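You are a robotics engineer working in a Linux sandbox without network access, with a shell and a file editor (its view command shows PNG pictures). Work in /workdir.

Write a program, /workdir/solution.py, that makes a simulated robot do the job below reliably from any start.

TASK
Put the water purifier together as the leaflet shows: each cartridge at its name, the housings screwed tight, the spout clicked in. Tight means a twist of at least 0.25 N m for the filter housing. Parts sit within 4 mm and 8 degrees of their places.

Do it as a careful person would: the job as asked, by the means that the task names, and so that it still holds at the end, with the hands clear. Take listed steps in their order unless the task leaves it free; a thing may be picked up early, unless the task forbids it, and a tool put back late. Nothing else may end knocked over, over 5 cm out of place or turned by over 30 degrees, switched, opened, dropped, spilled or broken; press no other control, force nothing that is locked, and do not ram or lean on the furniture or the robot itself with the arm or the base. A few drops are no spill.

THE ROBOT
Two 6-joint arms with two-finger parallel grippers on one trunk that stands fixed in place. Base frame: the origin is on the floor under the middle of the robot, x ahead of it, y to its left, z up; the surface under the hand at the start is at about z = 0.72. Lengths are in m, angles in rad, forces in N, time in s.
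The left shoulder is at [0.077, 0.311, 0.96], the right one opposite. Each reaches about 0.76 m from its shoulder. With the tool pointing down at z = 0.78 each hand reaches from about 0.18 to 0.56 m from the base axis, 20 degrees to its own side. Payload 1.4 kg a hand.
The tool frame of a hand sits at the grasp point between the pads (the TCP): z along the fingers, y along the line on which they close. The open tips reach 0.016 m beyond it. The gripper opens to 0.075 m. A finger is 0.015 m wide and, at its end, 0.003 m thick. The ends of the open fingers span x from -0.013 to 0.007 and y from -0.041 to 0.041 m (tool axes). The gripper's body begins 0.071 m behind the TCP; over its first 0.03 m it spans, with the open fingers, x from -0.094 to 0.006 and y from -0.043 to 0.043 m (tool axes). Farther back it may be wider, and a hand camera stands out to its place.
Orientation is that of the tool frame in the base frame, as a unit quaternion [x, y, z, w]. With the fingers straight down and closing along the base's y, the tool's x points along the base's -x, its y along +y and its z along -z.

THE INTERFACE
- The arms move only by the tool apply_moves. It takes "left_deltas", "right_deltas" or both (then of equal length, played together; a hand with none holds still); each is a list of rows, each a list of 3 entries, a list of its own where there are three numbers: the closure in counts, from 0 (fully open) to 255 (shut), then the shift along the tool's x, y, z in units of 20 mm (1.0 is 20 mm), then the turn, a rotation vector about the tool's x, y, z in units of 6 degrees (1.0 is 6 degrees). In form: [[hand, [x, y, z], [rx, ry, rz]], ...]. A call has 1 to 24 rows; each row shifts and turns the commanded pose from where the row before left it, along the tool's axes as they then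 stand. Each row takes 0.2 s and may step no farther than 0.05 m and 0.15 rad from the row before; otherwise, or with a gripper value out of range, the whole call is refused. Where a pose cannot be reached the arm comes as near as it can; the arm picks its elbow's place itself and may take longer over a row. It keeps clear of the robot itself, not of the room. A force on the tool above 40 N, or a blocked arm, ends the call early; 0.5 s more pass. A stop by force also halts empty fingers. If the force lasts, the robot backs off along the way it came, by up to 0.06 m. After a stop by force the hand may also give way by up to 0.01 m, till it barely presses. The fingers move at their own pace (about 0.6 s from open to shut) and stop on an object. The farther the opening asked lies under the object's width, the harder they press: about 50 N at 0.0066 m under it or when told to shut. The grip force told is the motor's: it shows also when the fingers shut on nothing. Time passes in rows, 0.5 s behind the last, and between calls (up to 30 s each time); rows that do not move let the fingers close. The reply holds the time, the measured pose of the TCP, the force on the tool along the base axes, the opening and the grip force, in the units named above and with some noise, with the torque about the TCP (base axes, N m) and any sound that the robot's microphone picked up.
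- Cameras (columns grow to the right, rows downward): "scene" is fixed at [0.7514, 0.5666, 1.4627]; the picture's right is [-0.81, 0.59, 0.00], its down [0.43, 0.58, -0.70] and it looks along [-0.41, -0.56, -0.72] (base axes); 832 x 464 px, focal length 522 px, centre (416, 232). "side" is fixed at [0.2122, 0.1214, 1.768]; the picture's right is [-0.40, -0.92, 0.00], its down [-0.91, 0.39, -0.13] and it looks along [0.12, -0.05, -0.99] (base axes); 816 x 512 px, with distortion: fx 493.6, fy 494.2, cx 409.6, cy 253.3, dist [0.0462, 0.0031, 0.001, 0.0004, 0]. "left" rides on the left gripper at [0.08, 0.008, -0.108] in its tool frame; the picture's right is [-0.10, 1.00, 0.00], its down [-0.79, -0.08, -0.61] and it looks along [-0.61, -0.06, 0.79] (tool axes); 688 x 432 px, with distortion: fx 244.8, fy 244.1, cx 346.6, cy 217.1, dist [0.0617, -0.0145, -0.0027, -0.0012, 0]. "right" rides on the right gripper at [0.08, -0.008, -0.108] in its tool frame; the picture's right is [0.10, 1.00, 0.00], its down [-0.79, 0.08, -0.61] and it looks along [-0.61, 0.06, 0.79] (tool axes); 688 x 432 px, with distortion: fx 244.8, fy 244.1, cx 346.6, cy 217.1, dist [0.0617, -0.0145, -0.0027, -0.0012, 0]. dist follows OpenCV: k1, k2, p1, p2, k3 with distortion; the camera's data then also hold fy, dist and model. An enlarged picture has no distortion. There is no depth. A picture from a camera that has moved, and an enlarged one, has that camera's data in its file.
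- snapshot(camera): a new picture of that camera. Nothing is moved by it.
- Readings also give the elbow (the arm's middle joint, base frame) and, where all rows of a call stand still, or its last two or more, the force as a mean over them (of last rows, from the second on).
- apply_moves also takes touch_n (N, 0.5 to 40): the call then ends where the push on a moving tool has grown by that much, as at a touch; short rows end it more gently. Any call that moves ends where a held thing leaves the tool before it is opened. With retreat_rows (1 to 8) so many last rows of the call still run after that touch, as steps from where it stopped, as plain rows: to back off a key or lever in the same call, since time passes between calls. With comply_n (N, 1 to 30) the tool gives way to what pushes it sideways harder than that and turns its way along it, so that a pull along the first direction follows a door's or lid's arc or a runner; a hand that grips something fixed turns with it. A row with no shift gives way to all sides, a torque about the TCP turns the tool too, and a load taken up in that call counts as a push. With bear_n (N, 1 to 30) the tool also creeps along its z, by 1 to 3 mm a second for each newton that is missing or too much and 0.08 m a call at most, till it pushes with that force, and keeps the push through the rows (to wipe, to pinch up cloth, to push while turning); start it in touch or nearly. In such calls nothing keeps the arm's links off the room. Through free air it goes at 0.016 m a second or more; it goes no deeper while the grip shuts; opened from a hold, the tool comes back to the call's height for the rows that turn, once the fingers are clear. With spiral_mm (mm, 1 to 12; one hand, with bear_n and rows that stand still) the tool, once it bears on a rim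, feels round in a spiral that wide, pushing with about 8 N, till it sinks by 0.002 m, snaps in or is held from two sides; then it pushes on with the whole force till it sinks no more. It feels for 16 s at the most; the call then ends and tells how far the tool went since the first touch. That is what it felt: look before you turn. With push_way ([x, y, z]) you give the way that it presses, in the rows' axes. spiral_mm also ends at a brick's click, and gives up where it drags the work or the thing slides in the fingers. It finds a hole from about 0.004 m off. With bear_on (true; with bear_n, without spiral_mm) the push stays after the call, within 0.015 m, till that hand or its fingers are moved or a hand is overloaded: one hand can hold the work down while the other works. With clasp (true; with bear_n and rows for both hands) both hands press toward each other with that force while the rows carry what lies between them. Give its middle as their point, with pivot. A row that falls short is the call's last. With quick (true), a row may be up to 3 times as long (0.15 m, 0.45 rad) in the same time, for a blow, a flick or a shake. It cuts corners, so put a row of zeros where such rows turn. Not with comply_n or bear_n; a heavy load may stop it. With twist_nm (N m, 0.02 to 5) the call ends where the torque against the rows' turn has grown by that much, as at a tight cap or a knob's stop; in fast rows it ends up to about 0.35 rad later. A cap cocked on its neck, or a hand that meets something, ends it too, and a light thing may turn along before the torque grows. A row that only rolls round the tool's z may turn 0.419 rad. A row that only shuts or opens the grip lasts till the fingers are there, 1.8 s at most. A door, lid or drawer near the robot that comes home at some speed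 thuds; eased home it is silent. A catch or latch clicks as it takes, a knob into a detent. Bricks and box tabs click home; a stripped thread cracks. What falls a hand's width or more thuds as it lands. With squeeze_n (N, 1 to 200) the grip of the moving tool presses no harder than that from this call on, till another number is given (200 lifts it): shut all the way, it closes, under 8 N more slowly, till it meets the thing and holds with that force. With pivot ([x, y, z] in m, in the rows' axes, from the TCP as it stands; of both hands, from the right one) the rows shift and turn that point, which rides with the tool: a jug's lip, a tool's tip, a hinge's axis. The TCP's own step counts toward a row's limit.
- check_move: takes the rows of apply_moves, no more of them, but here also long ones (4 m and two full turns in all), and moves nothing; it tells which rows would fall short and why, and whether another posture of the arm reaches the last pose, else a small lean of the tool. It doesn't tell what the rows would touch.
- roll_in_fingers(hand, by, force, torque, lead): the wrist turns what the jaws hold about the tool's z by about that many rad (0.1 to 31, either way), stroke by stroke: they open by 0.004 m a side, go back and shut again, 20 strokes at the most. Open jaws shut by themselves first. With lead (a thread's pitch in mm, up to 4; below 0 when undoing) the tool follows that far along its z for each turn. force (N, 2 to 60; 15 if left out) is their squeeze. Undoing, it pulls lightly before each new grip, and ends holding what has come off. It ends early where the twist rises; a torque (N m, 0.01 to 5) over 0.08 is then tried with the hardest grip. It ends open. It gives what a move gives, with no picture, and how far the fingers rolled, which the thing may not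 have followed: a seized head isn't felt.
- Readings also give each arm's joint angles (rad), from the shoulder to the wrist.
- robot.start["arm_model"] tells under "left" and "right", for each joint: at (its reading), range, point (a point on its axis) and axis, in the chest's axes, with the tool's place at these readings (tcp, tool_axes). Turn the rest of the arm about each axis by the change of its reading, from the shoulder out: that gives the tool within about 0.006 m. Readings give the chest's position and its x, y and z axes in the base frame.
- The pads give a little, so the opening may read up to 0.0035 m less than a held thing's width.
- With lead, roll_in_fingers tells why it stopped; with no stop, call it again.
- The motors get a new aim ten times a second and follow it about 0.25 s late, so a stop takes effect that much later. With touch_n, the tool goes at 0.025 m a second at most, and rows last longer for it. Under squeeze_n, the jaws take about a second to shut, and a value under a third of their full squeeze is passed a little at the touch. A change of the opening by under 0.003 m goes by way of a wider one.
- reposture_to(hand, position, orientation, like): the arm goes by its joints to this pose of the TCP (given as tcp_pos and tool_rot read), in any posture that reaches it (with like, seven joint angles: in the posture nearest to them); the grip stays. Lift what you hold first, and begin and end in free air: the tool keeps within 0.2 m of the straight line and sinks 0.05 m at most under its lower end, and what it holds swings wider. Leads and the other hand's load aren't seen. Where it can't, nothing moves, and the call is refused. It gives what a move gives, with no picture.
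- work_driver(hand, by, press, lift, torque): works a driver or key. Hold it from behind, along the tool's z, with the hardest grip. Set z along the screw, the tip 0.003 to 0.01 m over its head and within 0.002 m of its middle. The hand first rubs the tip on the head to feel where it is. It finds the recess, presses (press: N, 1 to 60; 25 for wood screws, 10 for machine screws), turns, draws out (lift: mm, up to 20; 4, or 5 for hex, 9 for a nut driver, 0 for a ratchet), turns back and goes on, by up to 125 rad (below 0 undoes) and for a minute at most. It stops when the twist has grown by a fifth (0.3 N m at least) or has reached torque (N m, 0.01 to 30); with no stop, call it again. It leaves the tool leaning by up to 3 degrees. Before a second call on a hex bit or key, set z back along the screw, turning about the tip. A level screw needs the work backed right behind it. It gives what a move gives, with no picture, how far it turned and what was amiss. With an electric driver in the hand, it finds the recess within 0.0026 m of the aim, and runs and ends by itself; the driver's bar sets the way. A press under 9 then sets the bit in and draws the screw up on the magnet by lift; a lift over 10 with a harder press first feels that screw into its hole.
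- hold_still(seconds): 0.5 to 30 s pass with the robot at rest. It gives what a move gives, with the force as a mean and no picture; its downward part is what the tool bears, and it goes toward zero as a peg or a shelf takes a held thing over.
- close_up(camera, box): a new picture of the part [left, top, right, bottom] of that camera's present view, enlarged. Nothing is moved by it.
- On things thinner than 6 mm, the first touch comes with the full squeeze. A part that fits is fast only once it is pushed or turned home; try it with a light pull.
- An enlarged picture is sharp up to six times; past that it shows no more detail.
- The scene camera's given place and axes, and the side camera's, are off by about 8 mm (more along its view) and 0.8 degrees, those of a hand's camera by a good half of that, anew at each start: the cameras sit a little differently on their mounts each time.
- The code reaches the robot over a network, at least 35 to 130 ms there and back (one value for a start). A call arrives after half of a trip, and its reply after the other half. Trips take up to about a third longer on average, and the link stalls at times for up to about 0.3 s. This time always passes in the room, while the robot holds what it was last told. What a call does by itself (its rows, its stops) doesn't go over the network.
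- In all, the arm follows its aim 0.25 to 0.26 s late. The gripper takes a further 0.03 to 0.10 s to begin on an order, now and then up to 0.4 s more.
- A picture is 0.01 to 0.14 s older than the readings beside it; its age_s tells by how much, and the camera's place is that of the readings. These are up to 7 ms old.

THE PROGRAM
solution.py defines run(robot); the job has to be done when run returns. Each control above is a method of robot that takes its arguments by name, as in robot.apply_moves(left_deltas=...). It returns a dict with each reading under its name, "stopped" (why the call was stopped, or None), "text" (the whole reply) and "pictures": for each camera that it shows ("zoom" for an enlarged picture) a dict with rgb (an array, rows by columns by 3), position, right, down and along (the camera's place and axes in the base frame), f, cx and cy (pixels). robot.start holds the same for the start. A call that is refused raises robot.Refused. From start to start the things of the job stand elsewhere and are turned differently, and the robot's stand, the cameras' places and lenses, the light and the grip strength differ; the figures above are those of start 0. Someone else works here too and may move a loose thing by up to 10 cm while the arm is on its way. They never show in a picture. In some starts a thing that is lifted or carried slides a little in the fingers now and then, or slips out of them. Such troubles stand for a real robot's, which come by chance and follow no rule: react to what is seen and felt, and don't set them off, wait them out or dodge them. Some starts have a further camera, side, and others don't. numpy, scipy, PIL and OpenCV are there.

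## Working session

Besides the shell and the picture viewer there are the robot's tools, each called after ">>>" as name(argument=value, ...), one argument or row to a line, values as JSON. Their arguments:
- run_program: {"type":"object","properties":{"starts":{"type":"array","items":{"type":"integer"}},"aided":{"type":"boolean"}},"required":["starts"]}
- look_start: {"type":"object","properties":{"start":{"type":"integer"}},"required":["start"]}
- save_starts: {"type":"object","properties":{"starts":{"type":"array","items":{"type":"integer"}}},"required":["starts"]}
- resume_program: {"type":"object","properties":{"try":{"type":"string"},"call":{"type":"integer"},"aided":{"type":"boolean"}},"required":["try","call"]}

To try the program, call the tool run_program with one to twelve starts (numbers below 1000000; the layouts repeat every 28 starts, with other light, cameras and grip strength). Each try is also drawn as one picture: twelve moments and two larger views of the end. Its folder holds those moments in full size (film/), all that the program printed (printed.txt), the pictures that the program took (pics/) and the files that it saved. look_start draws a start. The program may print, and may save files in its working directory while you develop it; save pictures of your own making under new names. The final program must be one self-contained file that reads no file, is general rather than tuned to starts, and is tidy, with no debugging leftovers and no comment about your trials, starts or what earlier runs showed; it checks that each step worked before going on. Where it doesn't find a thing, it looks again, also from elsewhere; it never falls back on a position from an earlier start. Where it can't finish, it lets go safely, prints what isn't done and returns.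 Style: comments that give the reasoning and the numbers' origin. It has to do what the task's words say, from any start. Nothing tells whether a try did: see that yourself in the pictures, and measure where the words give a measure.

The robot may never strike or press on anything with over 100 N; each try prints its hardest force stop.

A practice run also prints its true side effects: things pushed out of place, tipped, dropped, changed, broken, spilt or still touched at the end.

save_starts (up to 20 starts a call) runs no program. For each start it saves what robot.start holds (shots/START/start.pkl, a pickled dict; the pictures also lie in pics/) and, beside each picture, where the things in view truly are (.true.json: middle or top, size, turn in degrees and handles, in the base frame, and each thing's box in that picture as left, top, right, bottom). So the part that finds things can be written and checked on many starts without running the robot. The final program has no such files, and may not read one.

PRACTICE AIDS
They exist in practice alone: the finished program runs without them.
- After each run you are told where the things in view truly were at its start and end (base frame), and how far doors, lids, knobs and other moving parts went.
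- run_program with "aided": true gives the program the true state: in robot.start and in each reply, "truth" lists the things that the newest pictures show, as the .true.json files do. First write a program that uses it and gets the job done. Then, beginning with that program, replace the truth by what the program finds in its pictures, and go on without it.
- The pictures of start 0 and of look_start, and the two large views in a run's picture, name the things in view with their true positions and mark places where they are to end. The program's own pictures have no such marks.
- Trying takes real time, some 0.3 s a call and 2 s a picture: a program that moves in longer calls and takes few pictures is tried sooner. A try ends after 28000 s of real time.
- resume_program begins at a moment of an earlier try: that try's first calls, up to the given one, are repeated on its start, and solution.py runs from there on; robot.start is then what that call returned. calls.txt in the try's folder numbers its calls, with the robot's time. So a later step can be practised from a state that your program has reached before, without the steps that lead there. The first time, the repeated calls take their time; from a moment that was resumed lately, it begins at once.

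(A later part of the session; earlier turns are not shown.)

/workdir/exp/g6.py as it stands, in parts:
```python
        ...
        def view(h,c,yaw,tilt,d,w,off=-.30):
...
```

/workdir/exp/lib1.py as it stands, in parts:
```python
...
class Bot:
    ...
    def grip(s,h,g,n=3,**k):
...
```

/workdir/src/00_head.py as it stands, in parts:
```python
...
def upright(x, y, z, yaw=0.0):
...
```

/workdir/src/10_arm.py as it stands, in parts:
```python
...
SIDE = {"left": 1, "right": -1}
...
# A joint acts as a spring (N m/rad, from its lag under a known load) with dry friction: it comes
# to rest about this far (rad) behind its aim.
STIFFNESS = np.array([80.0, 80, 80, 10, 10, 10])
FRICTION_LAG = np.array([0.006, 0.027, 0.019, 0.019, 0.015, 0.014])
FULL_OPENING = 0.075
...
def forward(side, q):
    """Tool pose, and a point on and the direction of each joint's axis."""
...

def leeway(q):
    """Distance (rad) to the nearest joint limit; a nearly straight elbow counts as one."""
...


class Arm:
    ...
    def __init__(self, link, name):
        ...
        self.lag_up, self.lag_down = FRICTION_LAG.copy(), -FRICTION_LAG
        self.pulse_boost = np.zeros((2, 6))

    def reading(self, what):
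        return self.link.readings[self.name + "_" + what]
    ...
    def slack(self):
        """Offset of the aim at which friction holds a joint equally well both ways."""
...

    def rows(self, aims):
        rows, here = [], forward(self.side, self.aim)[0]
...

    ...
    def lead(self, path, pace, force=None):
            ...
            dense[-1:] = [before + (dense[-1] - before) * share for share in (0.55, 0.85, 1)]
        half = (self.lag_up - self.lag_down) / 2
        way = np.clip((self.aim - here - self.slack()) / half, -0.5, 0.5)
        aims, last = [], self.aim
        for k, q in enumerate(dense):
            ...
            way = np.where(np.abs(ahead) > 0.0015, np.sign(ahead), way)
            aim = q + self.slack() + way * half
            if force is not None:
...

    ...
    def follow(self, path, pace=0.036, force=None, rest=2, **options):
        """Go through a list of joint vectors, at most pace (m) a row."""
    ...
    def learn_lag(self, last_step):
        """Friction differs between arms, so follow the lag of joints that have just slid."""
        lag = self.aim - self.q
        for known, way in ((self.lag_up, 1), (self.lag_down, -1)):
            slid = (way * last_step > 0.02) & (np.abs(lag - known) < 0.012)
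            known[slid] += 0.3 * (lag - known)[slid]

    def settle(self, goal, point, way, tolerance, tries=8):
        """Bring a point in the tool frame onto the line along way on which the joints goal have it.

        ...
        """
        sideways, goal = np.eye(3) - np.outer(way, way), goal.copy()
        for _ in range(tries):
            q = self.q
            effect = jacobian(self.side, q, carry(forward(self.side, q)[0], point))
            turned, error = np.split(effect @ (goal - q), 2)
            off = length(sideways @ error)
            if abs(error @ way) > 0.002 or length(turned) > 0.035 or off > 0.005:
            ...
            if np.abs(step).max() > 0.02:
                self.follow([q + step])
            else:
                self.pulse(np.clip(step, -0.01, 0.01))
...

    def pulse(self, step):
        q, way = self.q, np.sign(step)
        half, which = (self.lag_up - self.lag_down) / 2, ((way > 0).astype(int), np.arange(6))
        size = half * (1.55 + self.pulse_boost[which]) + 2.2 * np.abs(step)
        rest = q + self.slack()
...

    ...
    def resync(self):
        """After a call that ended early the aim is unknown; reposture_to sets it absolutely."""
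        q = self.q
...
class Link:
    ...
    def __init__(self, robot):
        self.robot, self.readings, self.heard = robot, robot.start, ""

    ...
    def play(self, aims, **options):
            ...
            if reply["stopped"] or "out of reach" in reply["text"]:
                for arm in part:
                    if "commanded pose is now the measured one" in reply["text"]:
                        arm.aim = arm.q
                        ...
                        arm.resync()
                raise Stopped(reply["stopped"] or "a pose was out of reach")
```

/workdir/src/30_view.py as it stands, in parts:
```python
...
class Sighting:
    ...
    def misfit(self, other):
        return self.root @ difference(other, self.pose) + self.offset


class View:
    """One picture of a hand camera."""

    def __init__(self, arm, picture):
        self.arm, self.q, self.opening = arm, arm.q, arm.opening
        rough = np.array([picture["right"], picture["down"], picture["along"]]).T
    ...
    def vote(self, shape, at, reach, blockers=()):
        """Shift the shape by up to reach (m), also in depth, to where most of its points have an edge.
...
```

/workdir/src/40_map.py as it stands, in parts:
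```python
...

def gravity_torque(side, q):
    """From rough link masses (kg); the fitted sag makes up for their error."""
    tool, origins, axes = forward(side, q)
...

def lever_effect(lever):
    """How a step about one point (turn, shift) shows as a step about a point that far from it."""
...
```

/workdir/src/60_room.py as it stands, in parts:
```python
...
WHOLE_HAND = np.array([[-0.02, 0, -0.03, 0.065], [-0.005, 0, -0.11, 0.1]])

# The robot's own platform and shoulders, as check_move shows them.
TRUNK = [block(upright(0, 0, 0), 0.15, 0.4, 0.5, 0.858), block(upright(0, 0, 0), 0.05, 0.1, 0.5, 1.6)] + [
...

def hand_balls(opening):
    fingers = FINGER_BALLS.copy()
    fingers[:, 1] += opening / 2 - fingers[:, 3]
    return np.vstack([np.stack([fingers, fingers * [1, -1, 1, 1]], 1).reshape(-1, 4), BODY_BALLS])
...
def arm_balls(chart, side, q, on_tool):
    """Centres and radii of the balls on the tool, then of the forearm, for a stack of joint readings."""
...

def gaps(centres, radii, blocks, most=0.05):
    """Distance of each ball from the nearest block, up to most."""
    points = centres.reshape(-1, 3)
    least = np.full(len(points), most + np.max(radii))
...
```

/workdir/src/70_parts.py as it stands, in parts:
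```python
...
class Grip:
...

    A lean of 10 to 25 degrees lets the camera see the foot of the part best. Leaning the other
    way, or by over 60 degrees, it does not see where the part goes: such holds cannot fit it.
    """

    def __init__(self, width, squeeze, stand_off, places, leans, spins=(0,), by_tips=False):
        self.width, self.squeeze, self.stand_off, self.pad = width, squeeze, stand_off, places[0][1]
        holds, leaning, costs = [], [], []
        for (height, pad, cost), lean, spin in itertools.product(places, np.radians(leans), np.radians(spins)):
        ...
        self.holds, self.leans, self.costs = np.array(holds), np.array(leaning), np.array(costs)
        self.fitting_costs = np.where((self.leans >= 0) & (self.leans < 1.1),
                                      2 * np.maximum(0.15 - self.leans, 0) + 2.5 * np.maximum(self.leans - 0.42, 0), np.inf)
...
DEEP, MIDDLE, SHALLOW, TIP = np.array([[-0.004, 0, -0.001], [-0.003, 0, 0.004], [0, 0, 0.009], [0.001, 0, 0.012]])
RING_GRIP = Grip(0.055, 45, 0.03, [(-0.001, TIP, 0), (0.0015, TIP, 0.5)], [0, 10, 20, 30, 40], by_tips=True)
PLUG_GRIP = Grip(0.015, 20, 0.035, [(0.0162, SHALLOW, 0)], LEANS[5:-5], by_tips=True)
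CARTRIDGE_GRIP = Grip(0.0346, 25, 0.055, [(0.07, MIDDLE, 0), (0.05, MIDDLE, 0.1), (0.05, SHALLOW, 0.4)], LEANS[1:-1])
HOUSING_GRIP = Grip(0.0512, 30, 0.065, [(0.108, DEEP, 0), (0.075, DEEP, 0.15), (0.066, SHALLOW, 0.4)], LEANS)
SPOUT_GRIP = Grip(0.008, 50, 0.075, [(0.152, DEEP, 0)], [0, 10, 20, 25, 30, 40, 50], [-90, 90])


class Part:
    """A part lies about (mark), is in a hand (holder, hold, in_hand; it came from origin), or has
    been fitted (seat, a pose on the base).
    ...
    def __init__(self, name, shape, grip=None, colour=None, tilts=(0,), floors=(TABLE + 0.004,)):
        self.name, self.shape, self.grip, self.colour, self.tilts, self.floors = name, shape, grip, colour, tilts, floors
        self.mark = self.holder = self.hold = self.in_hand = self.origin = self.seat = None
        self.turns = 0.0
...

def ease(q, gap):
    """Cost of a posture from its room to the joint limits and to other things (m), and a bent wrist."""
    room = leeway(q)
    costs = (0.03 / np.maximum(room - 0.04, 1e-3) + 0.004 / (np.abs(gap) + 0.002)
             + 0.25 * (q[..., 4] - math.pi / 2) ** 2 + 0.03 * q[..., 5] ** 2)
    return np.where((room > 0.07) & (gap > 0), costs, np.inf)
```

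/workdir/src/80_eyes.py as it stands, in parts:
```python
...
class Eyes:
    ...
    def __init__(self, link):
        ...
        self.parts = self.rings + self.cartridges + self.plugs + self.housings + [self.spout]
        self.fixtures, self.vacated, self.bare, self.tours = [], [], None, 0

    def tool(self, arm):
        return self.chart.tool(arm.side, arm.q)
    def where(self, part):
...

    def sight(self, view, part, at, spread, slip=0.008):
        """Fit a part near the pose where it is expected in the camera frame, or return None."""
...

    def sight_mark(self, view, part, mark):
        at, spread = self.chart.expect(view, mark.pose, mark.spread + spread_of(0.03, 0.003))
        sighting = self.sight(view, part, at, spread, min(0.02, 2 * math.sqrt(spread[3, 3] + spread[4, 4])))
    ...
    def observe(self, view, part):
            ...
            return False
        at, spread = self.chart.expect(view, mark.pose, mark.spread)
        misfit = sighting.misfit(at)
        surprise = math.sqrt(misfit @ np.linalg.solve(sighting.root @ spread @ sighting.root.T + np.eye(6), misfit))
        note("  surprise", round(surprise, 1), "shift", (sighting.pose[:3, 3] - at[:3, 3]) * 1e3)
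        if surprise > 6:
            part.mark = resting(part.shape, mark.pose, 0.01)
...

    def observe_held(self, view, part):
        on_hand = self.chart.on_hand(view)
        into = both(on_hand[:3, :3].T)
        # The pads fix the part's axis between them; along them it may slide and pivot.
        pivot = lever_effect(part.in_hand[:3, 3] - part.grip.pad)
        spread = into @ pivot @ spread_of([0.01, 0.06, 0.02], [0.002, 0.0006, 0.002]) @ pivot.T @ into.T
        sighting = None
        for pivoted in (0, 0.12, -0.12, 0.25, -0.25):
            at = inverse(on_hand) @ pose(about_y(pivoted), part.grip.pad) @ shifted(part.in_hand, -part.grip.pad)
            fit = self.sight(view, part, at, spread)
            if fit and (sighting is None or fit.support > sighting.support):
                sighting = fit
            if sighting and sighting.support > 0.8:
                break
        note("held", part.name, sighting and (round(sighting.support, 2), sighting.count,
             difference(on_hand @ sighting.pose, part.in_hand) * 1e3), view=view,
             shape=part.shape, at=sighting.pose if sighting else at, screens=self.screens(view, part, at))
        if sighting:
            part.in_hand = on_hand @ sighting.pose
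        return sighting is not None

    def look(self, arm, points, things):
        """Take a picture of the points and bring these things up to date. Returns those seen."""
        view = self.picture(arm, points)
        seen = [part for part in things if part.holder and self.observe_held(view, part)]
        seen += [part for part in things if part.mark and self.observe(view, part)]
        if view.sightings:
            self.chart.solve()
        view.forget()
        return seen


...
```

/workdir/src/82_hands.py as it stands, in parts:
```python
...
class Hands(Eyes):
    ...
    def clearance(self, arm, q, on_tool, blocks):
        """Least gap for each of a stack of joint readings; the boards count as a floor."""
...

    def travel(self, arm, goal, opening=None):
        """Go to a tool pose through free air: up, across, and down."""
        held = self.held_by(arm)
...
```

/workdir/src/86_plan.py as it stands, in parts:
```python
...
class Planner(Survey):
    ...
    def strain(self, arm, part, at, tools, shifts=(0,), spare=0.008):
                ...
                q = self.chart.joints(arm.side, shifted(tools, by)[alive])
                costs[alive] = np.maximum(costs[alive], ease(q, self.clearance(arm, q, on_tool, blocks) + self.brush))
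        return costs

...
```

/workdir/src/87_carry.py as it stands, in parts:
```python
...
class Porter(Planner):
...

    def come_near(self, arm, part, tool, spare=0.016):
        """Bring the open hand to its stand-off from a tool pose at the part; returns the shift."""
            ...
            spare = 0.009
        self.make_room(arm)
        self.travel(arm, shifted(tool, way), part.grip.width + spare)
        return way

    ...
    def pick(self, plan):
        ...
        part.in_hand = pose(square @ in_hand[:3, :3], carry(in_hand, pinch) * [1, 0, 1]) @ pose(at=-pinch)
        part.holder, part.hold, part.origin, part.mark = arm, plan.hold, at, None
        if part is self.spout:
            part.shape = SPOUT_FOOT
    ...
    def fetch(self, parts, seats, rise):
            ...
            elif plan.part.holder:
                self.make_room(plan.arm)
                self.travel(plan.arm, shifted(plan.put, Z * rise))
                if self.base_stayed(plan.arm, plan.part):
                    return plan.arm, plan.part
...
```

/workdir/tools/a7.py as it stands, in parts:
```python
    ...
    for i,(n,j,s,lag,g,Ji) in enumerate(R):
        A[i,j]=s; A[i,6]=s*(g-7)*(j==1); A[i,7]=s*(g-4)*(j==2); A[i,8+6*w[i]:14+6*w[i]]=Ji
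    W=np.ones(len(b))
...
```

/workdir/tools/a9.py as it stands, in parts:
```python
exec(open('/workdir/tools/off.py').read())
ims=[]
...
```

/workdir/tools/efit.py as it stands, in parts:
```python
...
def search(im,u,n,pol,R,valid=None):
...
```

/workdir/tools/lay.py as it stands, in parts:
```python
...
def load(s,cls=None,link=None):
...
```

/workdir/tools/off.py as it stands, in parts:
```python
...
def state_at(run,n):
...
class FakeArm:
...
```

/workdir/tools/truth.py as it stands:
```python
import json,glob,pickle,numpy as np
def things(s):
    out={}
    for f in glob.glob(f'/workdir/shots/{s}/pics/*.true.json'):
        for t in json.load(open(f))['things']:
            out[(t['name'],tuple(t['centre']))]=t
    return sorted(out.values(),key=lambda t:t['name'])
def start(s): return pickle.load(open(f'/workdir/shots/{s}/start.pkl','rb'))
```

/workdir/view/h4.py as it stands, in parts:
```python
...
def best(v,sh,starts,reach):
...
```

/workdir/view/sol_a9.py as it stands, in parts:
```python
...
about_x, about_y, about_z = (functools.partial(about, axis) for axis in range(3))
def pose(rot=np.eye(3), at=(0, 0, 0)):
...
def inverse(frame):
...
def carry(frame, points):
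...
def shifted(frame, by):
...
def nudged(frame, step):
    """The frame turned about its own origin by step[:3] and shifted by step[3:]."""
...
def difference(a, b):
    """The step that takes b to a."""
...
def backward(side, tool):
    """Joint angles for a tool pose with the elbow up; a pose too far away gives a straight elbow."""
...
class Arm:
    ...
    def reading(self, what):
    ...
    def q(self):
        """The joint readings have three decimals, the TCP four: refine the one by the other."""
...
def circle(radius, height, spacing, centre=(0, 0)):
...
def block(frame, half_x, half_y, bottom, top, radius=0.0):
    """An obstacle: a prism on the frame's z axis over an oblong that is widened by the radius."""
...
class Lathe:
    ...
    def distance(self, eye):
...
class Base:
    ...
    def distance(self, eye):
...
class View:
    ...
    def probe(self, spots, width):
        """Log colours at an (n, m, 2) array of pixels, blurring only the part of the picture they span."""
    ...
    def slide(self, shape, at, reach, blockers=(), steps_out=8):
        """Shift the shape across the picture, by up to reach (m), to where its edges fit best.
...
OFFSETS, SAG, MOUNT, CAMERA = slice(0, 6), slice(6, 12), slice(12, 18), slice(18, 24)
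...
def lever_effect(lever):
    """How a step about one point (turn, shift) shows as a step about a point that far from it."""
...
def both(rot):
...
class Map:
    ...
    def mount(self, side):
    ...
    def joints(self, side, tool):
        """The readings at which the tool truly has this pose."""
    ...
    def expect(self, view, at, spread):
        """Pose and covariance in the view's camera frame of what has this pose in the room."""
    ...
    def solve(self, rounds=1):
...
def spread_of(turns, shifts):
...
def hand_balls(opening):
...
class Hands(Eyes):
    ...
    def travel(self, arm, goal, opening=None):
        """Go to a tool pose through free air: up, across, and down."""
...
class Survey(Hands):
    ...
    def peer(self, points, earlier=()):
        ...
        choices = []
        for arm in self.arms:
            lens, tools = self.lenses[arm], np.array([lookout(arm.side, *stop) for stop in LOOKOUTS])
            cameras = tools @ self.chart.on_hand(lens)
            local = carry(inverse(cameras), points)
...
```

```bash
cd /workdir; export OMP_NUM_THREADS=1; ls runs | tail -20; timeout 500 python3 tools/a7.py 026_start0 026_start5 026_start6 2>&1 | grep lag
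```

```text
024_start11
024_start6
024_start7
025_start29
025_start30
025_start31
025_start32
025_start34
025_start35
025_start36
025_start37
025_start38
025_start39
025_start40
025_start41
026_start0
026_start11
026_start5
026_start6
027_start0
026_start0 left lag [ 2.4 25.4 16.8 21.3 14.  12.8  1.6  1.2] res 2.8
026_start0 right lag [ 9.8 25.1 12.3 23.3 16.4 12.5  2.8  3.4] res 2.3
026_start5 left lag [ 5.9 24.2 15.9 18.7 18.3 15.9  2.6  1.1] res 2.2
026_start5 right lag [ 5.9 21.2  7.2 19.6 19.5 14.6  0.7 12. ] res 2.8
026_start6 left lag [ 7.  25.1 16.1 18.3 15.6 15.2  2.   3.4] res 2.7
026_start6 right lag [ 6.6 22.9 21.4 19.7  4.4 17.8  2.2 -2.1] res 2.9
```

```bash
cd /workdir; export OMP_NUM_THREADS=1; sed -e 's/A\[i,6\]=s\*(g-7)\*(j==1); A\[i,7\]=s\*(g-4)\*(j==2)/A[i,6]=s*g*(j in(1,2)); A[i,7]=s*g*(j in (3,4))/' -e 's/^    for i in range(k): print.*/    print([np.percentile([r[4] for r in R if r[1]==j],[10,50,90]).round(1) for j in range(1,5)])/' tools/a7.py > tools/a10.py; timeout 500 python3 tools/a10.py 026_start0 026_start5 026_start6 026_start11 2>&1 | grep -v repo
```

```text
026_start0 left lag [ 2.4 14.6 10.4 17.2 14.  12.9  1.6 11.3] res 2.6
[array([ 5.8,  9.4, 10.7]), array([4. , 4.7, 5.1]), array([0.2, 0.4, 0.4]), array([0., 0., 0.])]
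026_start0 right lag [ 9.8  5.8  1.8 22.3 16.4 12.5  2.8  3.2] res 2.4
[array([ 5.7,  8.4, 10.8]), array([5. , 5. , 5.1]), array([0.2, 0.3, 0.5]), array([0., 0., 0.])]

026_start5 left lag [ 5.9  6.3  4.8 15.7 18.2 16.   2.6 13.6] res 2.1
[array([ 5.3,  7.2, 10.4]), array([4.4, 4.9, 5.1]), array([0.1, 0.2, 0.4]), array([0., 0., 0.])]
026_start5 right lag [ 5.9 14.  14.8 19.4 19.5 14.5  1.   0.9] res 2.9
[array([ 5.7,  8. , 10.3]), array([4.9, 5. , 5.3]), array([0.1, 0.3, 0.6]), array([0. , 0. , 0.1])]

026_start6 left lag [ 6.9 10.9  9.  15.9 15.5 15.2  2.   8.1] res 2.8
[array([ 5.8,  8.3, 11. ]), array([4.3, 4.9, 5.2]), array([0.1, 0.4, 0.4]), array([0., 0., 0.])]
026_start6 right lag [ 6.5  8.5  9.5 18.7  4.3 17.8  2.1  3.5] res 3.0
[array([ 5.6,  7.6, 11.7]), array([4.8, 4.9, 5.1]), array([0. , 0.2, 0.9]), array([0. , 0. , 0.1])]
026_start11 left lag [ 4.8  3.   4.  18.1 16.4 13.3  2.8  9.4] res 2.7
[array([ 8.1, 10.6, 11.8]), array([4.8, 5.1, 5.3]), array([0.3, 0.4, 0.5]), array([0. , 0. , 0.1])]
026_start11 right lag [ 7.8  7.6  6.4 19.4 17.4 14.2  2.2 -7.2] res 2.1
[array([ 5.7,  8. , 11.9]), array([4.4, 4.9, 5.2]), array([0.2, 0.4, 0.8]), array([0., 0., 0.])]
```

```bash
cd /workdir; python3 - <<'EOF'
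import re
def sub(f,a,b,n=1):
    s=open(f).read(); assert s.count(a)>=1,(f,a); assert n!=1 or s.count(a)==1,(f,a,s.count(a)); open(f,'w').write(s.replace(a,b))
open('tools/ed.py','w').write('''def sub(f,a,b):
    f='/workdir/src/'+f if not f.startswith(('/','tools','exp')) else f
    s=open(f).read(); assert s.count(a)==1,(f,a[:60],s.count(a)); open(f,'w').write(s.replace(a,b))
def between(f,a,b,new):
    "replace from the start of a up to (not including) b; b=None: to the end"
    f='/workdir/src/'+f if not f.startswith(('/','tools','exp')) else f
    s=open(f).read(); assert s.count(a)==1,(f,a,s.count(a)); i=s.index(a); j=len(s) if b is None else s.index(b,i+1); open(f,'w').write(s[:i]+new+s[j:])
''')
EOF
python3 - <<'EOF'
import sys; sys.path.insert(0,'/workdir/tools')
from ed import *
s=open('/workdir/src/40_map.py').read(); i=s.index('def gravity_torque'); j=s.index('def lever_effect'); g=s[i:j]
open('/workdir/src/40_map.py','w').write(s[:i]+s[j:])
g=g.replace('From rough link masses (kg); the fitted sag makes up for their error.','From rough link masses (kg); what is fitted to it makes up for their error.')
sub('00_head.py','def leeway(q):',g+'def leeway(q):')
sub('00_head.py','''# to rest about this far (rad) behind its aim.
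''','''# to rest about this far (rad) behind its aim, and farther for each N m that it bears.
''')
sub('00_head.py','FRICTION_LAG = np.array([0.006, 0.027, 0.019, 0.019, 0.015, 0.014])','''FRICTION_LAG = np.array([0.006, 0.0075, 0.0065, 0.017, 0.016, 0.014])
LOAD_LAG = np.array([0, 0.0023, 0.0023, 0.008, 0, 0])''')
f='10_arm.py'
sub(f,'''        self.pulse_boost = np.zeros((2, 6))
''','''        self.pulse_boost = np.zeros((2, 6))
        link.arms.append(self)
''')
sub(f,'''    def rows(self, aims):''','''    def load_lag(self, q):
        return LOAD_LAG * np.abs(gravity_torque(self.side, q))

    def friction(self, q):
        """How far the aim must lie from that offset for the joints to slide."""
        return (self.lag_up - self.lag_down) / 2 + self.load_lag(q)

    def rows(self, aims):''')
sub(f,'''        half = (self.lag_up - self.lag_down) / 2
        way = np.clip((self.aim - here - self.slack()) / half, -0.5, 0.5)
''','''        way = np.clip((self.aim - here - self.slack()) / self.friction(here), -0.5, 0.5)
''')
sub(f,'aim = q + self.slack() + way * half','aim = q + self.slack() + way * self.friction(q)')
sub(f,'''        lag = self.aim - self.q
        for known, way in ((self.lag_up, 1), (self.lag_down, -1)):
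''','''        q = self.q
        for known, way in ((self.lag_up, 1), (self.lag_down, -1)):
            lag = self.aim - q - way * self.load_lag(q)
''')
sub(f,'tolerance, tries=8):','tolerance, tries=12):')
sub(f,'''sideways, goal = np.eye(3) - np.outer(way, way), goal.copy()''','''sideways, goal, extra = np.eye(3) - np.outer(way, way), goal.copy(), np.zeros(6)''')
sub(f,'''                self.follow([q + step])
''','''                self.follow([q + step + extra])
                extra = np.clip(extra + 0.6 * (q + step - self.q) * (np.abs(step) > 0.01), -0.03, 0.03)
''')
sub(f,'''        half, which = (self.lag_up - self.lag_down) / 2, (''','''        half, which = self.friction(q), (''')
sub(f,'+ 2.2 * np.abs(step)','+ 1.7 * np.abs(step)')
sub(f,'''"""After a call that ended early the aim is unknown; reposture_to sets it absolutely."""''','''"""Rows are relative, so the aim drifts, and a stop resets it; reposture_to sets it absolutely."""''')
sub(f,'''self.robot, self.readings, self.heard = robot, robot.start, ""''','''self.robot, self.readings, self.heard, self.arms = robot, robot.start, "", []''')
between(f,'''                for arm in part:
                    if "commanded''','''                raise Stopped''','''                for arm in self.arms:
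                    arm.resync()
''')
f='60_room.py'
between(f,"# The robot's own platform","\n\ndef hand_balls",'''# The robot's own platform, column and shoulders, with the margin at which check_move objects.
TRUNK = [block(upright(0, 0, 0), 0.172, 0.42, 0.5, 0.88), block(upright(0, 0, 0), 0.08, 0.13, 0.5, 1.6)] + [
    block(upright(0.06, 0.3 * side, 0), 0, 0, 0.5, 1.025, 0.065) for side in SIDE.values()]
''')
EOF
grep -n "TRUNK\|arm_balls" src/*.py; grep -n "check_move\|robot itself\|itself" -r runs/026_start*/notes.txt | cut -c1-260 | head; cat exp/g8.py | head -40
```

```text
src/60_room.py:14:TRUNK = [block(upright(0, 0, 0), 0.15, 0.4, 0.5, 0.858), block(upright(0, 0, 0), 0.05, 0.1, 0.5, 1.6)] + [
src/60_room.py:28:def arm_balls(chart, side, q, on_tool):
src/82_hands.py:26:                centres, radii = arm_balls(self.chart, other.side, q, WHOLE_HAND)
src/82_hands.py:35:        centres, radii = arm_balls(self.chart, arm.side, q, on_tool)
src/82_hands.py:39:        return np.minimum(least, gaps(centres[..., :-4, :], radii[:-4], TRUNK).min(-1))
src/86_plan.py:72:        blocks = self.fixtures + TRUNK + [one for part, at in self.known() if not part.holder
def run(robot):
    link=Link(robot); rng=np.random.default_rng(1); out=[]
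    for h,n in (('left',450),('right',150)):
        a=Arm(link,h); sd=a.side
        a.follow([backward(sd,pose(hand_axes(0,.1),[.33,.25*sd,1.0]))]); k=0
        while k<n:
            yaw,tilt,z,y=rng.uniform(-3.1,1.),rng.uniform(-.9,1.3),rng.uniform(.73,1.05),rng.uniform(-.22,.08)
            R=hand_axes(yaw*sd,tilt)@about_x(rng.normal(0,.15)); xs=np.arange(24)*-.008+.32+rng.uniform(0,.008)
            goals=np.array([pose(R,[x,y*sd,z]) for x in xs]); ok=leeway(backward(sd,goals))>0.02
            if not ok[:18].all(): continue
            here=forward(sd,a.aim)[0]; rows=[]
            for g in goals:
                st=inverse(here)@g; rows.append([0,(st[:3,3]/.02).tolist(),(turn_vector(st)/math.radians(6)).tolist()]); here=g
            try: r=link.call('check_move',**{h+'_deltas':rows})['text']
            except Trouble as e: r='REF '+str(e)
            out.append((sd,goals,r)); k+=1
        a.follow([backward(sd,lookout(sd,*PARKED))])
    _pk.dump(out,open('probe.pkl','wb'))Traceback (most recent call last):
  File "<stdin>", line 6, in <module>
  File "/workdir/tools/ed.py", line 3, in sub
    s=open(f).read(); assert s.count(a)==1,(f,a[:60],s.count(a)); open(f,'w').write(s.replace(a,b))
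                             ^^^^^^^^^^^^^
AssertionError: ('/workdir/src/00_head.py', 'def leeway(q):', 0)
```

```bash
cd /workdir; cp src_bak_026/*.py src/; python3 - <<'EOF'
import sys; sys.path.insert(0,'/workdir/tools')
from ed import *
s=open('/workdir/src/40_map.py').read(); i=s.index('def gravity_torque'); j=s.index('def lever_effect'); g=s[i:j]
open('/workdir/src/40_map.py','w').write(s[:i]+s[j:])
g=g.replace('From rough link masses (kg); the fitted sag makes up for their error.','From rough link masses (kg); what is fitted to it makes up for their error.')
f='10_arm.py'
sub(f,'def leeway(q):',g+'def leeway(q):')
sub(f,'''# to rest about this far (rad) behind its aim.
''','''# to rest about this far (rad) behind its aim, and farther for each N m that it bears.
''')
sub(f,'FRICTION_LAG = np.array([0.006, 0.027, 0.019, 0.019, 0.015, 0.014])','''FRICTION_LAG = np.array([0.006, 0.0075, 0.0065, 0.017, 0.016, 0.014])
LOAD_LAG = np.array([0, 0.0023, 0.0023, 0.008, 0, 0])''')
sub(f,'''        self.pulse_boost = np.zeros((2, 6))
''','''        self.pulse_boost = np.zeros((2, 6))
        link.arms.append(self)
''')
sub(f,'''    def rows(self, aims):''','''    def load_lag(self, q):
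        return LOAD_LAG * np.abs(gravity_torque(self.side, q))

    def friction(self, q):
        """How far the aim must lie from that offset for the joints to slide."""
        return (self.lag_up - self.lag_down) / 2 + self.load_lag(q)

    def rows(self, aims):''')
sub(f,'''        half = (self.lag_up - self.lag_down) / 2
        way = np.clip((self.aim - here - self.slack()) / half, -0.5, 0.5)
''','''        way = np.clip((self.aim - here - self.slack()) / self.friction(here), -0.5, 0.5)
''')
sub(f,'aim = q + self.slack() + way * half','aim = q + self.slack() + way * self.friction(q)')
sub(f,'''        lag = self.aim - self.q
        for known, way in ((self.lag_up, 1), (self.lag_down, -1)):
''','''        q = self.q
        for known, way in ((self.lag_up, 1), (self.lag_down, -1)):
            lag = self.aim - q - way * self.load_lag(q)
''')
sub(f,'tolerance, tries=8):','tolerance, tries=12):')
sub(f,'''sideways, goal = np.eye(3) - np.outer(way, way), goal.copy()''','''sideways, goal, extra = np.eye(3) - np.outer(way, way), goal.copy(), np.zeros(6)''')
sub(f,'''                self.follow([q + step])
''','''                self.follow([q + step + extra])
                extra = np.clip(extra + 0.6 * (q + step - self.q) * (np.abs(step) > 0.01), -0.03, 0.03)
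''')
sub(f,'''        half, which = (self.lag_up - self.lag_down) / 2, (''','''        half, which = self.friction(q), (''')
sub(f,'+ 2.2 * np.abs(step)','+ 1.7 * np.abs(step)')
sub(f,'''"""After a call that ended early the aim is unknown; reposture_to sets it absolutely."""''','''"""Rows are relative, so the aim drifts, and a stop resets it; reposture_to sets it absolutely."""''')
sub(f,'''self.robot, self.readings, self.heard = robot, robot.start, ""''','''self.robot, self.readings, self.heard, self.arms = robot, robot.start, "", []''')
between(f,'''                for arm in part:
                    if "commanded''','''                raise Stopped''','''                for arm in self.arms:
                    arm.resync()
''')
f='60_room.py'
between(f,"# The robot's own platform","\n\ndef hand_balls",'''# The robot's own platform, column and shoulders, with the margin at which check_move objects.
TRUNK = [block(upright(0, 0, 0), 0.172, 0.42, 0.5, 0.88), block(upright(0, 0, 0), 0.08, 0.13, 0.5, 1.6)] + [
    block(upright(0.06, 0.3 * side, 0), 0, 0, 0.5, 1.025, 0.065) for side in SIDE.values()]
''')
f='82_hands.py'
sub(f,'''        return np.minimum(least, gaps(centres[..., :-4, :], radii[:-4], TRUNK).min(-1))
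''','''        # The robot keeps clear of itself by its motors' readings, not by where the hand truly is.
        tool, origins, _ = forward(arm.side, q)
        read = np.concatenate([carry(tool, on_tool[:, :3]), origins[..., 3:4, :]], -2)
        return np.minimum(least, gaps(read, radii[:-4], TRUNK).min(-1))
''')
EOF
grep -n "itself" runs/026_start*/calls.txt | cut -c1-300 | head -5; python3 - <<'EOF'
import pickle
for r in ('026_start0','026_start5','026_start6','026_start11'):
    L=pickle.load(open(f'/workdir/runs/{r}/log.pkl','rb'))
    for l in L:
        if l and 'res' in l and (l['res'].get('stopped') or 'out of reach' in l['res'].get('text','')) and 'twist' not in str(l['res'].get('stopped')) and 'twist_nm' not in l['args']:
            print(r,l['n'],l['res'].get('stopped'),'|',[t for t in l['res']['text'].split('\n') if 'reach' in t][:1])
EOF
```

```text
026_start0 351 None | ["right hand out of reach, approached as far as the arm can: row 21 (row 21: the arm would meet the robot's body; short by 0.005 m and 0.0 rad)"]
026_start0 374 None | ["right hand out of reach, approached as far as the arm can: row 22 (row 22: the arm would meet the robot's body; short by 0.005 m and 0.0 rad)"]
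026_start0 432 None | ["right hand out of reach, approached as far as the arm can: row 21 (row 21: the arm would meet the robot's body; short by 0.01 m and 0.0 rad)"]
026_start11 273 None | ["right hand out of reach, approached as far as the arm can: row 7 (row 7: the arm would meet the robot's body; short by 0.004 m and 0.0 rad)"]
026_start11 347 None | ["right hand out of reach, approached as far as the arm can: row 24 (row 24: the arm would meet the robot's body; short by 0.02 m and 0.0 rad)"]
026_start11 423 None | ["right hand out of reach, approached as far as the arm can: row 8 (row 8: the arm would meet the robot's body; short by 0.004 m and 0.0 rad)"]
026_start11 507 None | ["right hand out of reach, approached as far as the arm can: row 3 (row 3: the arm would meet the robot's body; short by 0.005 m and 0.0 rad)"]
026_start11 558 None | ["right hand out of reach, approached as far as the arm can: row 1 (row 1: the arm would meet the robot's body; short by 0.007 m and 0.035 rad)"]
```

```bash
cd /workdir; export OMP_NUM_THREADS=1; cat > tools/b1.py <<'EOF'
exec(open('/workdir/tools/off.py').read())
import re
def tg(sd,q,op=.075):
    b=hand_balls(op); tool,origins,_=forward(sd,q)
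    read=np.concatenate([carry(tool,b[:,:3]),origins[...,3:4,:]],-2)
    return gaps(read,np.append(b[:,3],.04),TRUNK).min(-1)
P=pickle.load(open('/workdir/runs/027_start0/probe.pkl','rb')); G=[]
for sd,goals,t in P:
    m=re.search(r"row (\d+): the arm would meet the robot's body",t)
    if m:
        k=int(m.group(1))-1
        if k>0: G.append((tg(sd,backward(sd,goals[k])),*goals[k][:3,3]))
G=np.array(G); print(len(G),np.percentile(G[:,0],[0,5,25,50,75,95,99,100])*1e3); print(G[np.argsort(-G[:,0])[:8]]*1e3)
for r,ns in (('026_start0',(351,374,432)),('026_start11',(273,347,423,507,558))):
    for n in ns:
        a=FakeArm(state_at(r,n),'right'); print(r,n,round(tg(-1,a.q,a.opening)*1e3,1),a.reading('tcp_pos'))
EOF
python3 tools/b1.py
```

```text
160 [-40.   -40.   -24.   -16.43 -11.41  -5.17  -3.06  -2.81]
[[ -2.81 274.24 -65.44 794.5 ]
 [ -3.01 266.6  -15.31 781.93]
 [ -3.1  282.14 100.55 772.  ]
 [ -4.2  204.47 164.73 828.16]
 [ -4.28 217.7   36.68 742.25]
 [ -4.37 200.29  -4.13 830.86]
 [ -4.57 265.82  54.82 756.37]
 [ -4.81 223.3   78.34 752.11]]
026_start0 351 10.6 [0.2118, 0.1163, 0.8521]
026_start0 374 11.1 [0.2117, 0.1152, 0.8547]
026_start0 432 9.9 [0.2099, 0.1172, 0.8572]
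026_start11 273 -6.7 [0.2182, 0.1207, 0.7927]
026_start11 347 18.6 [0.2086, 0.1053, 0.8688]
026_start11 423 -10.0 [0.2155, 0.1214, 0.7969]
026_start11 507 -10.3 [0.2175, 0.1211, 0.7952]
026_start11 558 -8.5 [0.2166, 0.1236, 0.7935]
```

```bash
cd /workdir; export OMP_NUM_THREADS=1; cat >> tools/b1.py <<'EOF'
print()
for r,ns in (('026_start0',(351,374,432)),('026_start11',(273,347,423,507,558))):
    for n in ns:
        a=FakeArm(state_at(r,n),'right'); b=hand_balls(a.opening); tool,o,_=forward(-1,a.q)
        fore=o[3]+np.linspace(0,1,6)[:,None]*(o[2]-o[3]); C=np.vstack([carry(tool,b[:,:3]),fore]); R=np.append(b[:,3],[.04]*6)
        print(r,n,a.q,[(int(gaps(C,R,[B],.1).argmin()),round(gaps(C,R,[B],.1).min()*1e3)) for B in TRUNK[:2]],'elbow',o[2],'cuff',o[3],'wrist',o[4],'cam',C[23],'axes',tool[:3,0],tool[:3,2])
EOF
python3 tools/b1.py | tail -8;  python3 - <<'EOF'
import pickle
L=pickle.load(open('/workdir/runs/026_start11/log.pkl','rb')); print(L[347]['res']['text'][:900])
EOF
```

```text
026_start0 351 [ 1.21  0.68  1.41  0.81  1.53 -0.07] [(10, 11), (30, 5)] elbow [ 0.13 -0.13  1.17] cuff [0.21 0.1  1.1 ] wrist [0.22 0.12 1.02] cam [0.2  0.05 0.96] axes [-0.27 -0.93 -0.24] [ 0.05  0.24 -0.97]
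026_start0 374 [ 1.22  0.67  1.42  0.81  1.53 -0.12] [(6, 11), (30, 4)] elbow [ 0.12 -0.13  1.17] cuff [0.21 0.1  1.1 ] wrist [0.21 0.12 1.03] cam [0.2  0.05 0.97] axes [-0.22 -0.94 -0.25] [ 0.04  0.24 -0.97]
026_start0 432 [ 1.22  0.67  1.41  0.81  1.54 -0.05] [(6, 10), (30, 3)] elbow [ 0.12 -0.13  1.17] cuff [0.21 0.1  1.1 ] wrist [0.21 0.12 1.03] cam [0.19 0.05 0.97] axes [-0.28 -0.93 -0.25] [ 0.06  0.24 -0.97]
026_start11 273 [ 1.11  0.88  1.32  1.04  1.07 -1.89] [(14, -7), (30, 39)] elbow [ 0.16 -0.1   1.13] cuff [0.26 0.11 1.03] wrist [0.26 0.1  0.96] cam [0.31 0.1  0.88] axes [ 0.86 -0.12 -0.49] [-0.47  0.14 -0.87]
026_start11 347 [ 1.12  0.46  1.73  0.6   1.12 -0.91] [(4, 19), (29, 20)] elbow [ 0.12 -0.18  1.2 ] cuff [0.22 0.04 1.1 ] wrist [0.23 0.06 1.03] cam [0.26 0.02 0.95] axes [ 0.44 -0.72 -0.53] [-0.26  0.47 -0.84]
026_start11 423 [ 1.11  0.84  1.38  0.96  1.05 -1.76] [(14, -10), (30, 35)] elbow [ 0.16 -0.11  1.14] cuff [0.26 0.1  1.04] wrist [0.26 0.1  0.96] cam [0.31 0.09 0.88] axes [ 0.84 -0.22 -0.5 ] [-0.47  0.19 -0.86]
026_start11 507 [ 1.11  0.82  1.42  0.91  1.05 -1.72] [(14, -10), (30, 34)] elbow [ 0.15 -0.11  1.14] cuff [0.26 0.1  1.04] wrist [0.26 0.1  0.96] cam [0.31 0.08 0.88] axes [ 0.83 -0.25 -0.49] [-0.45  0.21 -0.87]
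026_start11 558 [ 1.12  0.88  1.31  1.03  1.06 -1.87] [(14, -8), (30, 38)] elbow [ 0.16 -0.1   1.13] cuff [0.26 0.11 1.03] wrist [0.26 0.11 0.96] cam [0.31 0.1  0.88] axes [ 0.86 -0.14 -0.49] [-0.47  0.14 -0.87]
time_s: 632.5
left_tcp_pos: [0.3003, 0.4152, 1.0116]
left_tool_rot: [-0.217, 0.975, 0.019, 0.041]
left_wrist_force: [3.4, 0.7, 1.1]
left_torque: [0.03, -0.04, 0.05]
left_opening: 0.0749
left_finger_force: 0.1
left_joint angles: [-0.435, 0.072, 0.0, 1.614, 1.367, 1.59, 0.0]
left_elbow: [0.0931, 0.3133, 1.2213]
right_tcp_pos: [0.2086, 0.1053, 0.8688]
right_tool_rot: [0.837, -0.471, -0.236, -0.147]
right_wrist_force: [0.2, -0.5, 1.7]
right_torque: [-0.11, -0.03, -0.02]
right_opening: 0.0239
right_finger_force: 0.0
right_joint angles: [1.124, 0.464, 0.0, 1.728, 0.595, 1.122, -0.909]
right_elbow: [0.1195, -0.1747, 1.1941]
right hand out of reach, approached as far as the arm can: row 24 (row 24: the arm would meet the robot's body; short by 0.02 m and 0.0 rad)
right joints allow a turn about the tool's z of: [3.142, -1.047]
chest position: [0.0002, -0.0, 0.9599]
chest axes: [[1.0, 0.0, 0.0], 
```

```bash
cd /workdir; export OMP_NUM_THREADS=1; python3 - <<'EOF'
import sys; sys.path.insert(0,'/workdir/tools')
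from ed import *
f='60_room.py'
sub(f,'block(upright(0, 0, 0), 0.08, 0.13, 0.5, 1.6)','block(upright(0, 0, 0), 0.095, 0.14, 0.5, 1.6)')
between(f,'def arm_balls(','\n\ndef gaps','''def arm_balls(side, q, on_tool, chart=None):
    """Centres and radii of the balls on the tool, then of the forearm, for a stack of joint readings:
    where the chart has them, or else where the motors say."""
    tool, origins, _ = forward(side, q + chart.errors[side][OFFSETS] if chart else q)
    elbow, cuff = origins[..., 2:3, :], origins[..., 3:4, :]
    forearm = cuff + np.linspace(0, 0.8, 5)[:, None] * (elbow - cuff)
    if chart:
        tool, forearm = chart.tool(side, q), carry(chart.mount(side), forearm)
    return np.concatenate([carry(tool, on_tool[:, :3]), forearm], -2), np.append(on_tool[:, 3], [0.04] * 5)
''')
f='82_hands.py'
sub(f,'arm_balls(self.chart, other.side, q, WHOLE_HAND)','arm_balls(other.side, q, WHOLE_HAND, self.chart)')
sub(f,'arm_balls(self.chart, arm.side, q, on_tool)','arm_balls(arm.side, q, on_tool, self.chart)')
between(f,'''        tool, origins, _ = forward(arm.side, q)
        read''','\n    def travel','''        return np.minimum(least, gaps(*arm_balls(arm.side, q, on_tool), TRUNK).min(-1))
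''')
# shun
sub('80_eyes.py','''        self.fixtures, self.vacated, self.bare, self.tours = [], [], None, 0
''','''        self.fixtures, self.vacated, self.bare, self.tours = [], [], None, 0
        self.tried, self.shunned = [], []
''')
sub('86_plan.py','''                costs[alive] = np.maximum(costs[alive], ease(q, self.clearance(arm, q, on_tool, blocks) + self.brush))
''','''                # Postures near one in which an attempt has failed cost more, so that the next one differs.
                shun = sum(np.exp(-((q - old) ** 2).sum(1) / 0.15) for other, old in self.shunned if other is arm)
                costs[alive] = np.maximum(costs[alive], shun + ease(q, self.clearance(arm, q, on_tool, blocks) + self.brush))
''')
f='70_parts.py'
between(f,'def ease(',None,'''def ease(q, gap):
    """Cost of a posture from its room to the joint limits and to other things (m), a bent wrist, and
    an arm that is stretched out or across the chest, where it is hard to move by a millimetre."""
    room = leeway(q)
    costs = (0.03 / np.maximum(room - 0.04, 1e-3) + 0.004 / (np.abs(gap) + 0.002)
             + 0.25 * (q[..., 4] - math.pi / 2) ** 2 + 0.03 * q[..., 5] ** 2
             + 2 * np.maximum(1.1 - q[..., 2], 0) ** 2 + 3 * np.maximum(q[..., 0] - 0.9, 0) ** 2)
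    return np.where((room > 0.07) & (gap > 0), costs, np.inf)
''')
between(f,'''    A lean of 10 to 25 degrees''','''    """

    def __init__(self, width''','''    A lean of 10 to 25 degrees lets the camera see the foot of the part best. Leaning the other
    way, or so far that the place under the foot leaves the picture, a hold cannot fit the part.
''')
between(f,'        self.fitting_costs = ','\n\nLEANS','''        # The camera sits at x = 0.08, z = -0.108 in the tool frame and sees slopes x / z of up to 0.04.
        under = carry(inverse(self.holds), circle(max(width / 2, 0.02), -0.02, 1)[0])
        slopes = ((under[..., 0] - 0.08) / (under[..., 2] + 0.108)).max(1)
        costs = 2 * np.maximum(0.15 - self.leans, 0) + 2.5 * np.maximum(self.leans - 0.42, 0) + 8 * np.maximum(slopes + 0.03, 0)
        self.fitting_costs = np.where((self.leans >= 0) & (self.leans < 1.1) & (slopes < 0.04), costs, np.inf)
''')
sub(f,'''[0, 10, 20, 25, 30, 40, 50], [-90, 90])
''','''[0, 10, 20, 25, 30, 40, 50], [-90, 90])
# From the arch's side, the spout's own tail hides its foot unless the hand leans by 20 degrees.
SPOUT_GRIP.fitting_costs[(SPOUT_GRIP.holds[:, 1, 0] < 0) & (SPOUT_GRIP.leans < 0.3)] = np.inf
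''')
sub(f,'(holder, hold, in_hand; it came from origin)','(holder, hold; in_hand is its pose there, grasp\n    the pose in which the pads took it; it came from origin)')
sub(f,'''self.mark = self.holder = self.hold = self.in_hand = self.origin = self.seat = None''','''self.mark = self.holder = self.hold = self.in_hand = self.grasp = self.origin = self.seat = None''')
sub(f,"[(0.0162, SHALLOW, 0)]","[(0.0185, SHALLOW, 0)]")
EOF
sed -n '/^class Part/,/def __init__/p' src/70_parts.py; python3 - <<'EOF'
exec(open('/workdir/tools/off.py').read())
for n in ('RING','PLUG','CARTRIDGE','HOUSING','SPOUT'):
    g=globals()[n+'_GRIP']; print(n,[(round(math.degrees(l)),round(float(c),2),round(float(f),2)) for l,c,f in zip(g.leans,g.costs,g.fitting_costs) if np.isfinite(f)])
print(SPOUT_GRIP.holds[:4,1,0],carry(SPOUT_GRIP.holds[:4],[.08,0,-.108]))
EOF
```

```text
class Part:
    """A part lies about (mark), is in a hand (holder, hold; in_hand is its pose there, grasp
    the pose in which the pads took it; it came from origin), or has
    been fitted (seat, a pose on the base).

    tilts are those of its axis (degrees) at which it can rest, floors the heights it may rest on.
    """

    def __init__(self, name, shape, grip=None, colour=None, tilts=(0,), floors=(TABLE + 0.004,)):
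RING [(0, 0.0, 0.3), (10, 0.0, 0.0), (20, 0.0, 0.0), (30, 0.0, 0.26), (40, 0.0, 0.7), (0, 0.5, 0.3), (10, 0.5, 0.0), (20, 0.5, 0.0), (30, 0.5, 0.26), (40, 0.5, 0.7)]
PLUG [(0, 0.0, 0.3), (10, 0.0, 0.0), (20, 0.0, 0.0), (30, 0.0, 0.26), (40, 0.0, 0.7), (50, 0.0, 1.13), (60, 0.0, 1.57)]
CARTRIDGE [(0, 0.0, 0.3), (10, 0.0, 0.0), (20, 0.0, 0.0), (30, 0.0, 0.26), (40, 0.0, 0.7), (50, 0.0, 1.28), (60, 0.0, 2.06), (0, 0.1, 0.3), (10, 0.1, 0.0), (20, 0.1, 0.0), (30, 0.1, 0.26), (40, 0.1, 0.7), (50, 0.1, 1.13), (60, 0.1, 1.57), (0, 0.4, 0.3), (10, 0.4, 0.0), (20, 0.4, 0.0), (30, 0.4, 0.26), (40, 0.4, 0.7), (50, 0.4, 1.13), (60, 0.4, 1.57)]
HOUSING [(0, 0.0, 0.3), (10, 0.0, 0.0), (20, 0.0, 0.0), (30, 0.0, 0.54), (0, 0.15, 0.3), (10, 0.15, 0.0), (20, 0.15, 0.0), (30, 0.15, 0.26), (40, 0.15, 0.73), (50, 0.15, 1.61), (0, 0.4, 0.3), (10, 0.4, 0.0), (20, 0.4, 0.0), (30, 0.4, 0.26), (40, 0.4, 0.7), (50, 0.4, 1.45)]
SPOUT [(0, 0.0, 0.3), (10, 0.0, 0.0), (20, 0.0, 0.05), (20, 0.0, 0.05), (25, 0.0, 0.5), (25, 0.0, 0.5)]
[ 1.   -1.    0.98 -0.98] [[-0.    0.08  0.26]
 [-0.   -0.08  0.26]
 [-0.    0.1   0.24]
 [-0.   -0.1   0.24]]
```

```bash
cd /workdir; export OMP_NUM_THREADS=1; python3 - <<'EOF'
import sys; sys.path.insert(0,'/workdir/tools')
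from ed import *
between('70_parts.py','    """A part lies about','''
    tilts are''','''    """A part lies about (mark), has been fitted (seat, a pose on the base), or is in a hand (holder,
    hold): it came from origin, the pads took it in the pose grasp, and it was last seen at in_hand.
''')
sub('30_view.py','''        return self.root @ difference(other, self.pose) + self.offset
''','''        return self.root @ difference(other, self.pose) + self.offset

    def weighed(self, expected, spread):
        """How many standard deviations it lies from an expected pose, and the best pose between the two."""
        misfit = self.misfit(expected)
        pull = np.linalg.solve(self.root @ spread @ self.root.T + np.eye(6), misfit)
        return math.sqrt(misfit @ pull), nudged(expected, -spread @ self.root.T @ pull)
''')
f='80_eyes.py'
between(f,'    def sight(self','\n    def sight_mark','''    def sight(self, view, part, at, spread, slip=0.008, merit=lambda fit: fit.support):
        """Fit a part near the pose where it is expected in the camera frame, or return None."""
        shape, screens = part.shape, self.screens(view, part, at)
        pixel = shape.distance(inverse(at)[:3, 3]) / view.f

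        def starts():
            yield view.vote(shape, at, 0.003, screens)
            slid = view.slide(shape, at, slip, screens)[0]
            # From coarse to fine, beginning at 4 mm, for when the part is also turned.
            rough = view.fit(shape, slid, spread, screens, np.geomspace(np.clip(0.004 / pixel, 4, 24), 4, 4))
            if rough:
                yield view.vote(shape, rough.pose, 0.002, screens)
            if not rough or best is None or best.support > 0.5:
                yield view.vote(shape, best.pose if best and best.support > 0.65 else slid, 0.006, screens)

        best = None
        for start in starts():
            fit = view.fit(shape, start, spread, screens)
            if fit and fit.count >= 14 and (best is None or merit(fit) > merit(best)):
                best = fit
                if merit(fit) > shape.plain:
                    break
        return best if best and best.support > shape.plain - 0.2 else None
''')
between(f,'''        at, spread = self.chart.expect(view, mark.pose, mark.spread)
        misfit''','''        if surprise > 6''','''        at, spread = self.chart.expect(view, mark.pose, mark.spread)
        surprise = sighting.weighed(at, spread)[0]
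        note("  surprise", round(surprise, 1), "shift", (sighting.pose[:3, 3] - at[:3, 3]) * 1e3)
''')
between(f,'    def observe_held','\n    def look(','''    def observe_held(self, view, part):
        """One picture hardly tells a part's tilt from its distance, so the fit is weighed against the
        pose in which the pads took it, unless it has clearly slid or pivoted between them."""
        on_hand, pad = self.chart.on_hand(view), part.grip.pad
        into = both(on_hand[:3, :3].T) @ lever_effect(part.grasp[:3, 3] - pad)
        firm = into @ spread_of([0.012, 0.03, 0.02], [0.0018, 0.0015, 0.0018]) @ into.T
        loose = into @ spread_of([0.012, 0.15, 0.02], [0.005, 0.0015, 0.005]) @ into.T
        grasp, best = inverse(on_hand) @ part.grasp, None

        def merit(fit):
            return fit.support - min(0.15, 0.006 * fit.weighed(grasp, firm)[0] ** 2)

        pivoted = [pose(about_y(angle), pad) @ shifted(part.grasp, -pad) for angle in (0.12, -0.12, 0.25, -0.25)]
        for guess in [part.in_hand] + pivoted:
            fit = self.sight(view, part, inverse(on_hand) @ guess, 2 * firm, merit=merit)
            if fit and (best is None or merit(fit) > merit(best)):
                best = fit
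            if best and merit(best) > part.shape.plain - 0.15:
                break
        before = part.in_hand
        if best:
            surprise, at = best.weighed(grasp, firm)
            if surprise > 4:
                at = best.weighed(grasp, loose)[1]
                part.grasp = on_hand @ at
            part.in_hand = on_hand @ at
        note("held", part.name, best and (round(best.support, 2), best.count, round(surprise, 1),
             difference(part.in_hand, before) * 1e3), view=view,
             shape=part.shape, at=inverse(on_hand) @ part.in_hand, screens=self.screens(view, part, inverse(on_hand) @ part.in_hand))
        return best is not None
''')
f='87_carry.py'
sub(f,'''        part.holder, part.hold, part.origin, part.mark = arm, plan.hold, at, None
''','''        part.holder, part.hold, part.origin, part.grasp, part.mark = arm, plan.hold, at, part.in_hand, None
''')
sub(f,'''        self.make_room(arm)
        self.travel(arm, shifted(tool, way), part.grip.width + spare)
''','''        self.go_to_work(arm, shifted(tool, way), part.grip.width + spare)
''')
sub(f,'''    def come_near(self''','''    def go_to_work(self, arm, tool, opening=None):
        self.tried = [(arm, self.chart.joints(arm.side, tool))]
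        self.make_room(arm)
        self.travel(arm, tool, opening)
        arm.resync()

    def come_near(self''')
sub(f,'''        self.make_room(arm)
        self.travel(arm, shifted(put, Z * LIFT))
''','''        self.go_to_work(arm, shifted(put, Z * LIFT))
''')
sub(f,'''                self.make_room(plan.arm)
                self.travel(plan.arm, shifted(plan.put, Z * rise))
''','''                self.go_to_work(plan.arm, shifted(plan.put, Z * rise))
''')
EOF
grep -n "reposture" -A3 runs/026_start0/calls.txt | head -20; python3 - <<'EOF'
import pickle,numpy as np
for r in ('026_start0','026_start5','026_start6','026_start11'):
    L=pickle.load(open(f'/workdir/runs/{r}/log.pkl','rb'))
    for i,l in enumerate(L):
        if l and l['name']=='reposture_to':
            h=l['args']['hand']; p=next(x['res'] for x in L[i-1::-1] if 'time_s' in x.get('res',{}))
            if 'res' in l: print(r,l['n'],h,(np.array(l['res'][h+'_tcp_pos'])-p[h+'_tcp_pos']).round(4)*1e3,l['res'][h+'_opening'],p[h+'_opening'],round(l['res']['time_s']-p['time_s'],1),round(l['wall'],1))
            else: print(r,l['n'],l['refused'])
EOF
```

```text
352:352 608.5 s reposture_to
353-353 613.7 s apply_moves
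354-354 616.9 s apply_moves
355-355 617.0 s close_up
--
375:375 657.2 s reposture_to
376-376 662.2 s apply_moves
377-377 666.0 s apply_moves
378-378 666.1 s close_up
--
433:433 797.3 s reposture_to
434-434 802.2 s apply_moves
026_start0 352 right [2.  4.  0.7] 0.0311 0.0311 0.8 1.6
026_start0 375 right [2.2 3.4 0.8] 0.0305 0.0305 0.8 1.2
026_start0 433 right [1.7 2.9 0.7] 0.0307 0.0307 0.8 1.0
026_start11 274 right [ 0.3 -0.3  0.6] 0.0307 0.0307 0.8 1.0
026_start11 348 right [1.2 1.7 0.9] 0.0239 0.0239 0.8 1.0
026_start11 424 right [0.4 0.  1. ] 0.0303 0.0303 0.8 0.8
026_start11 508 right [ 0.4 -0.1  0.4] 0.0312 0.0312 0.7 0.8
026_start11 559 right [ 0.1 -0.6  0.7] 0.0303 0.0303 0.8 0.9
```

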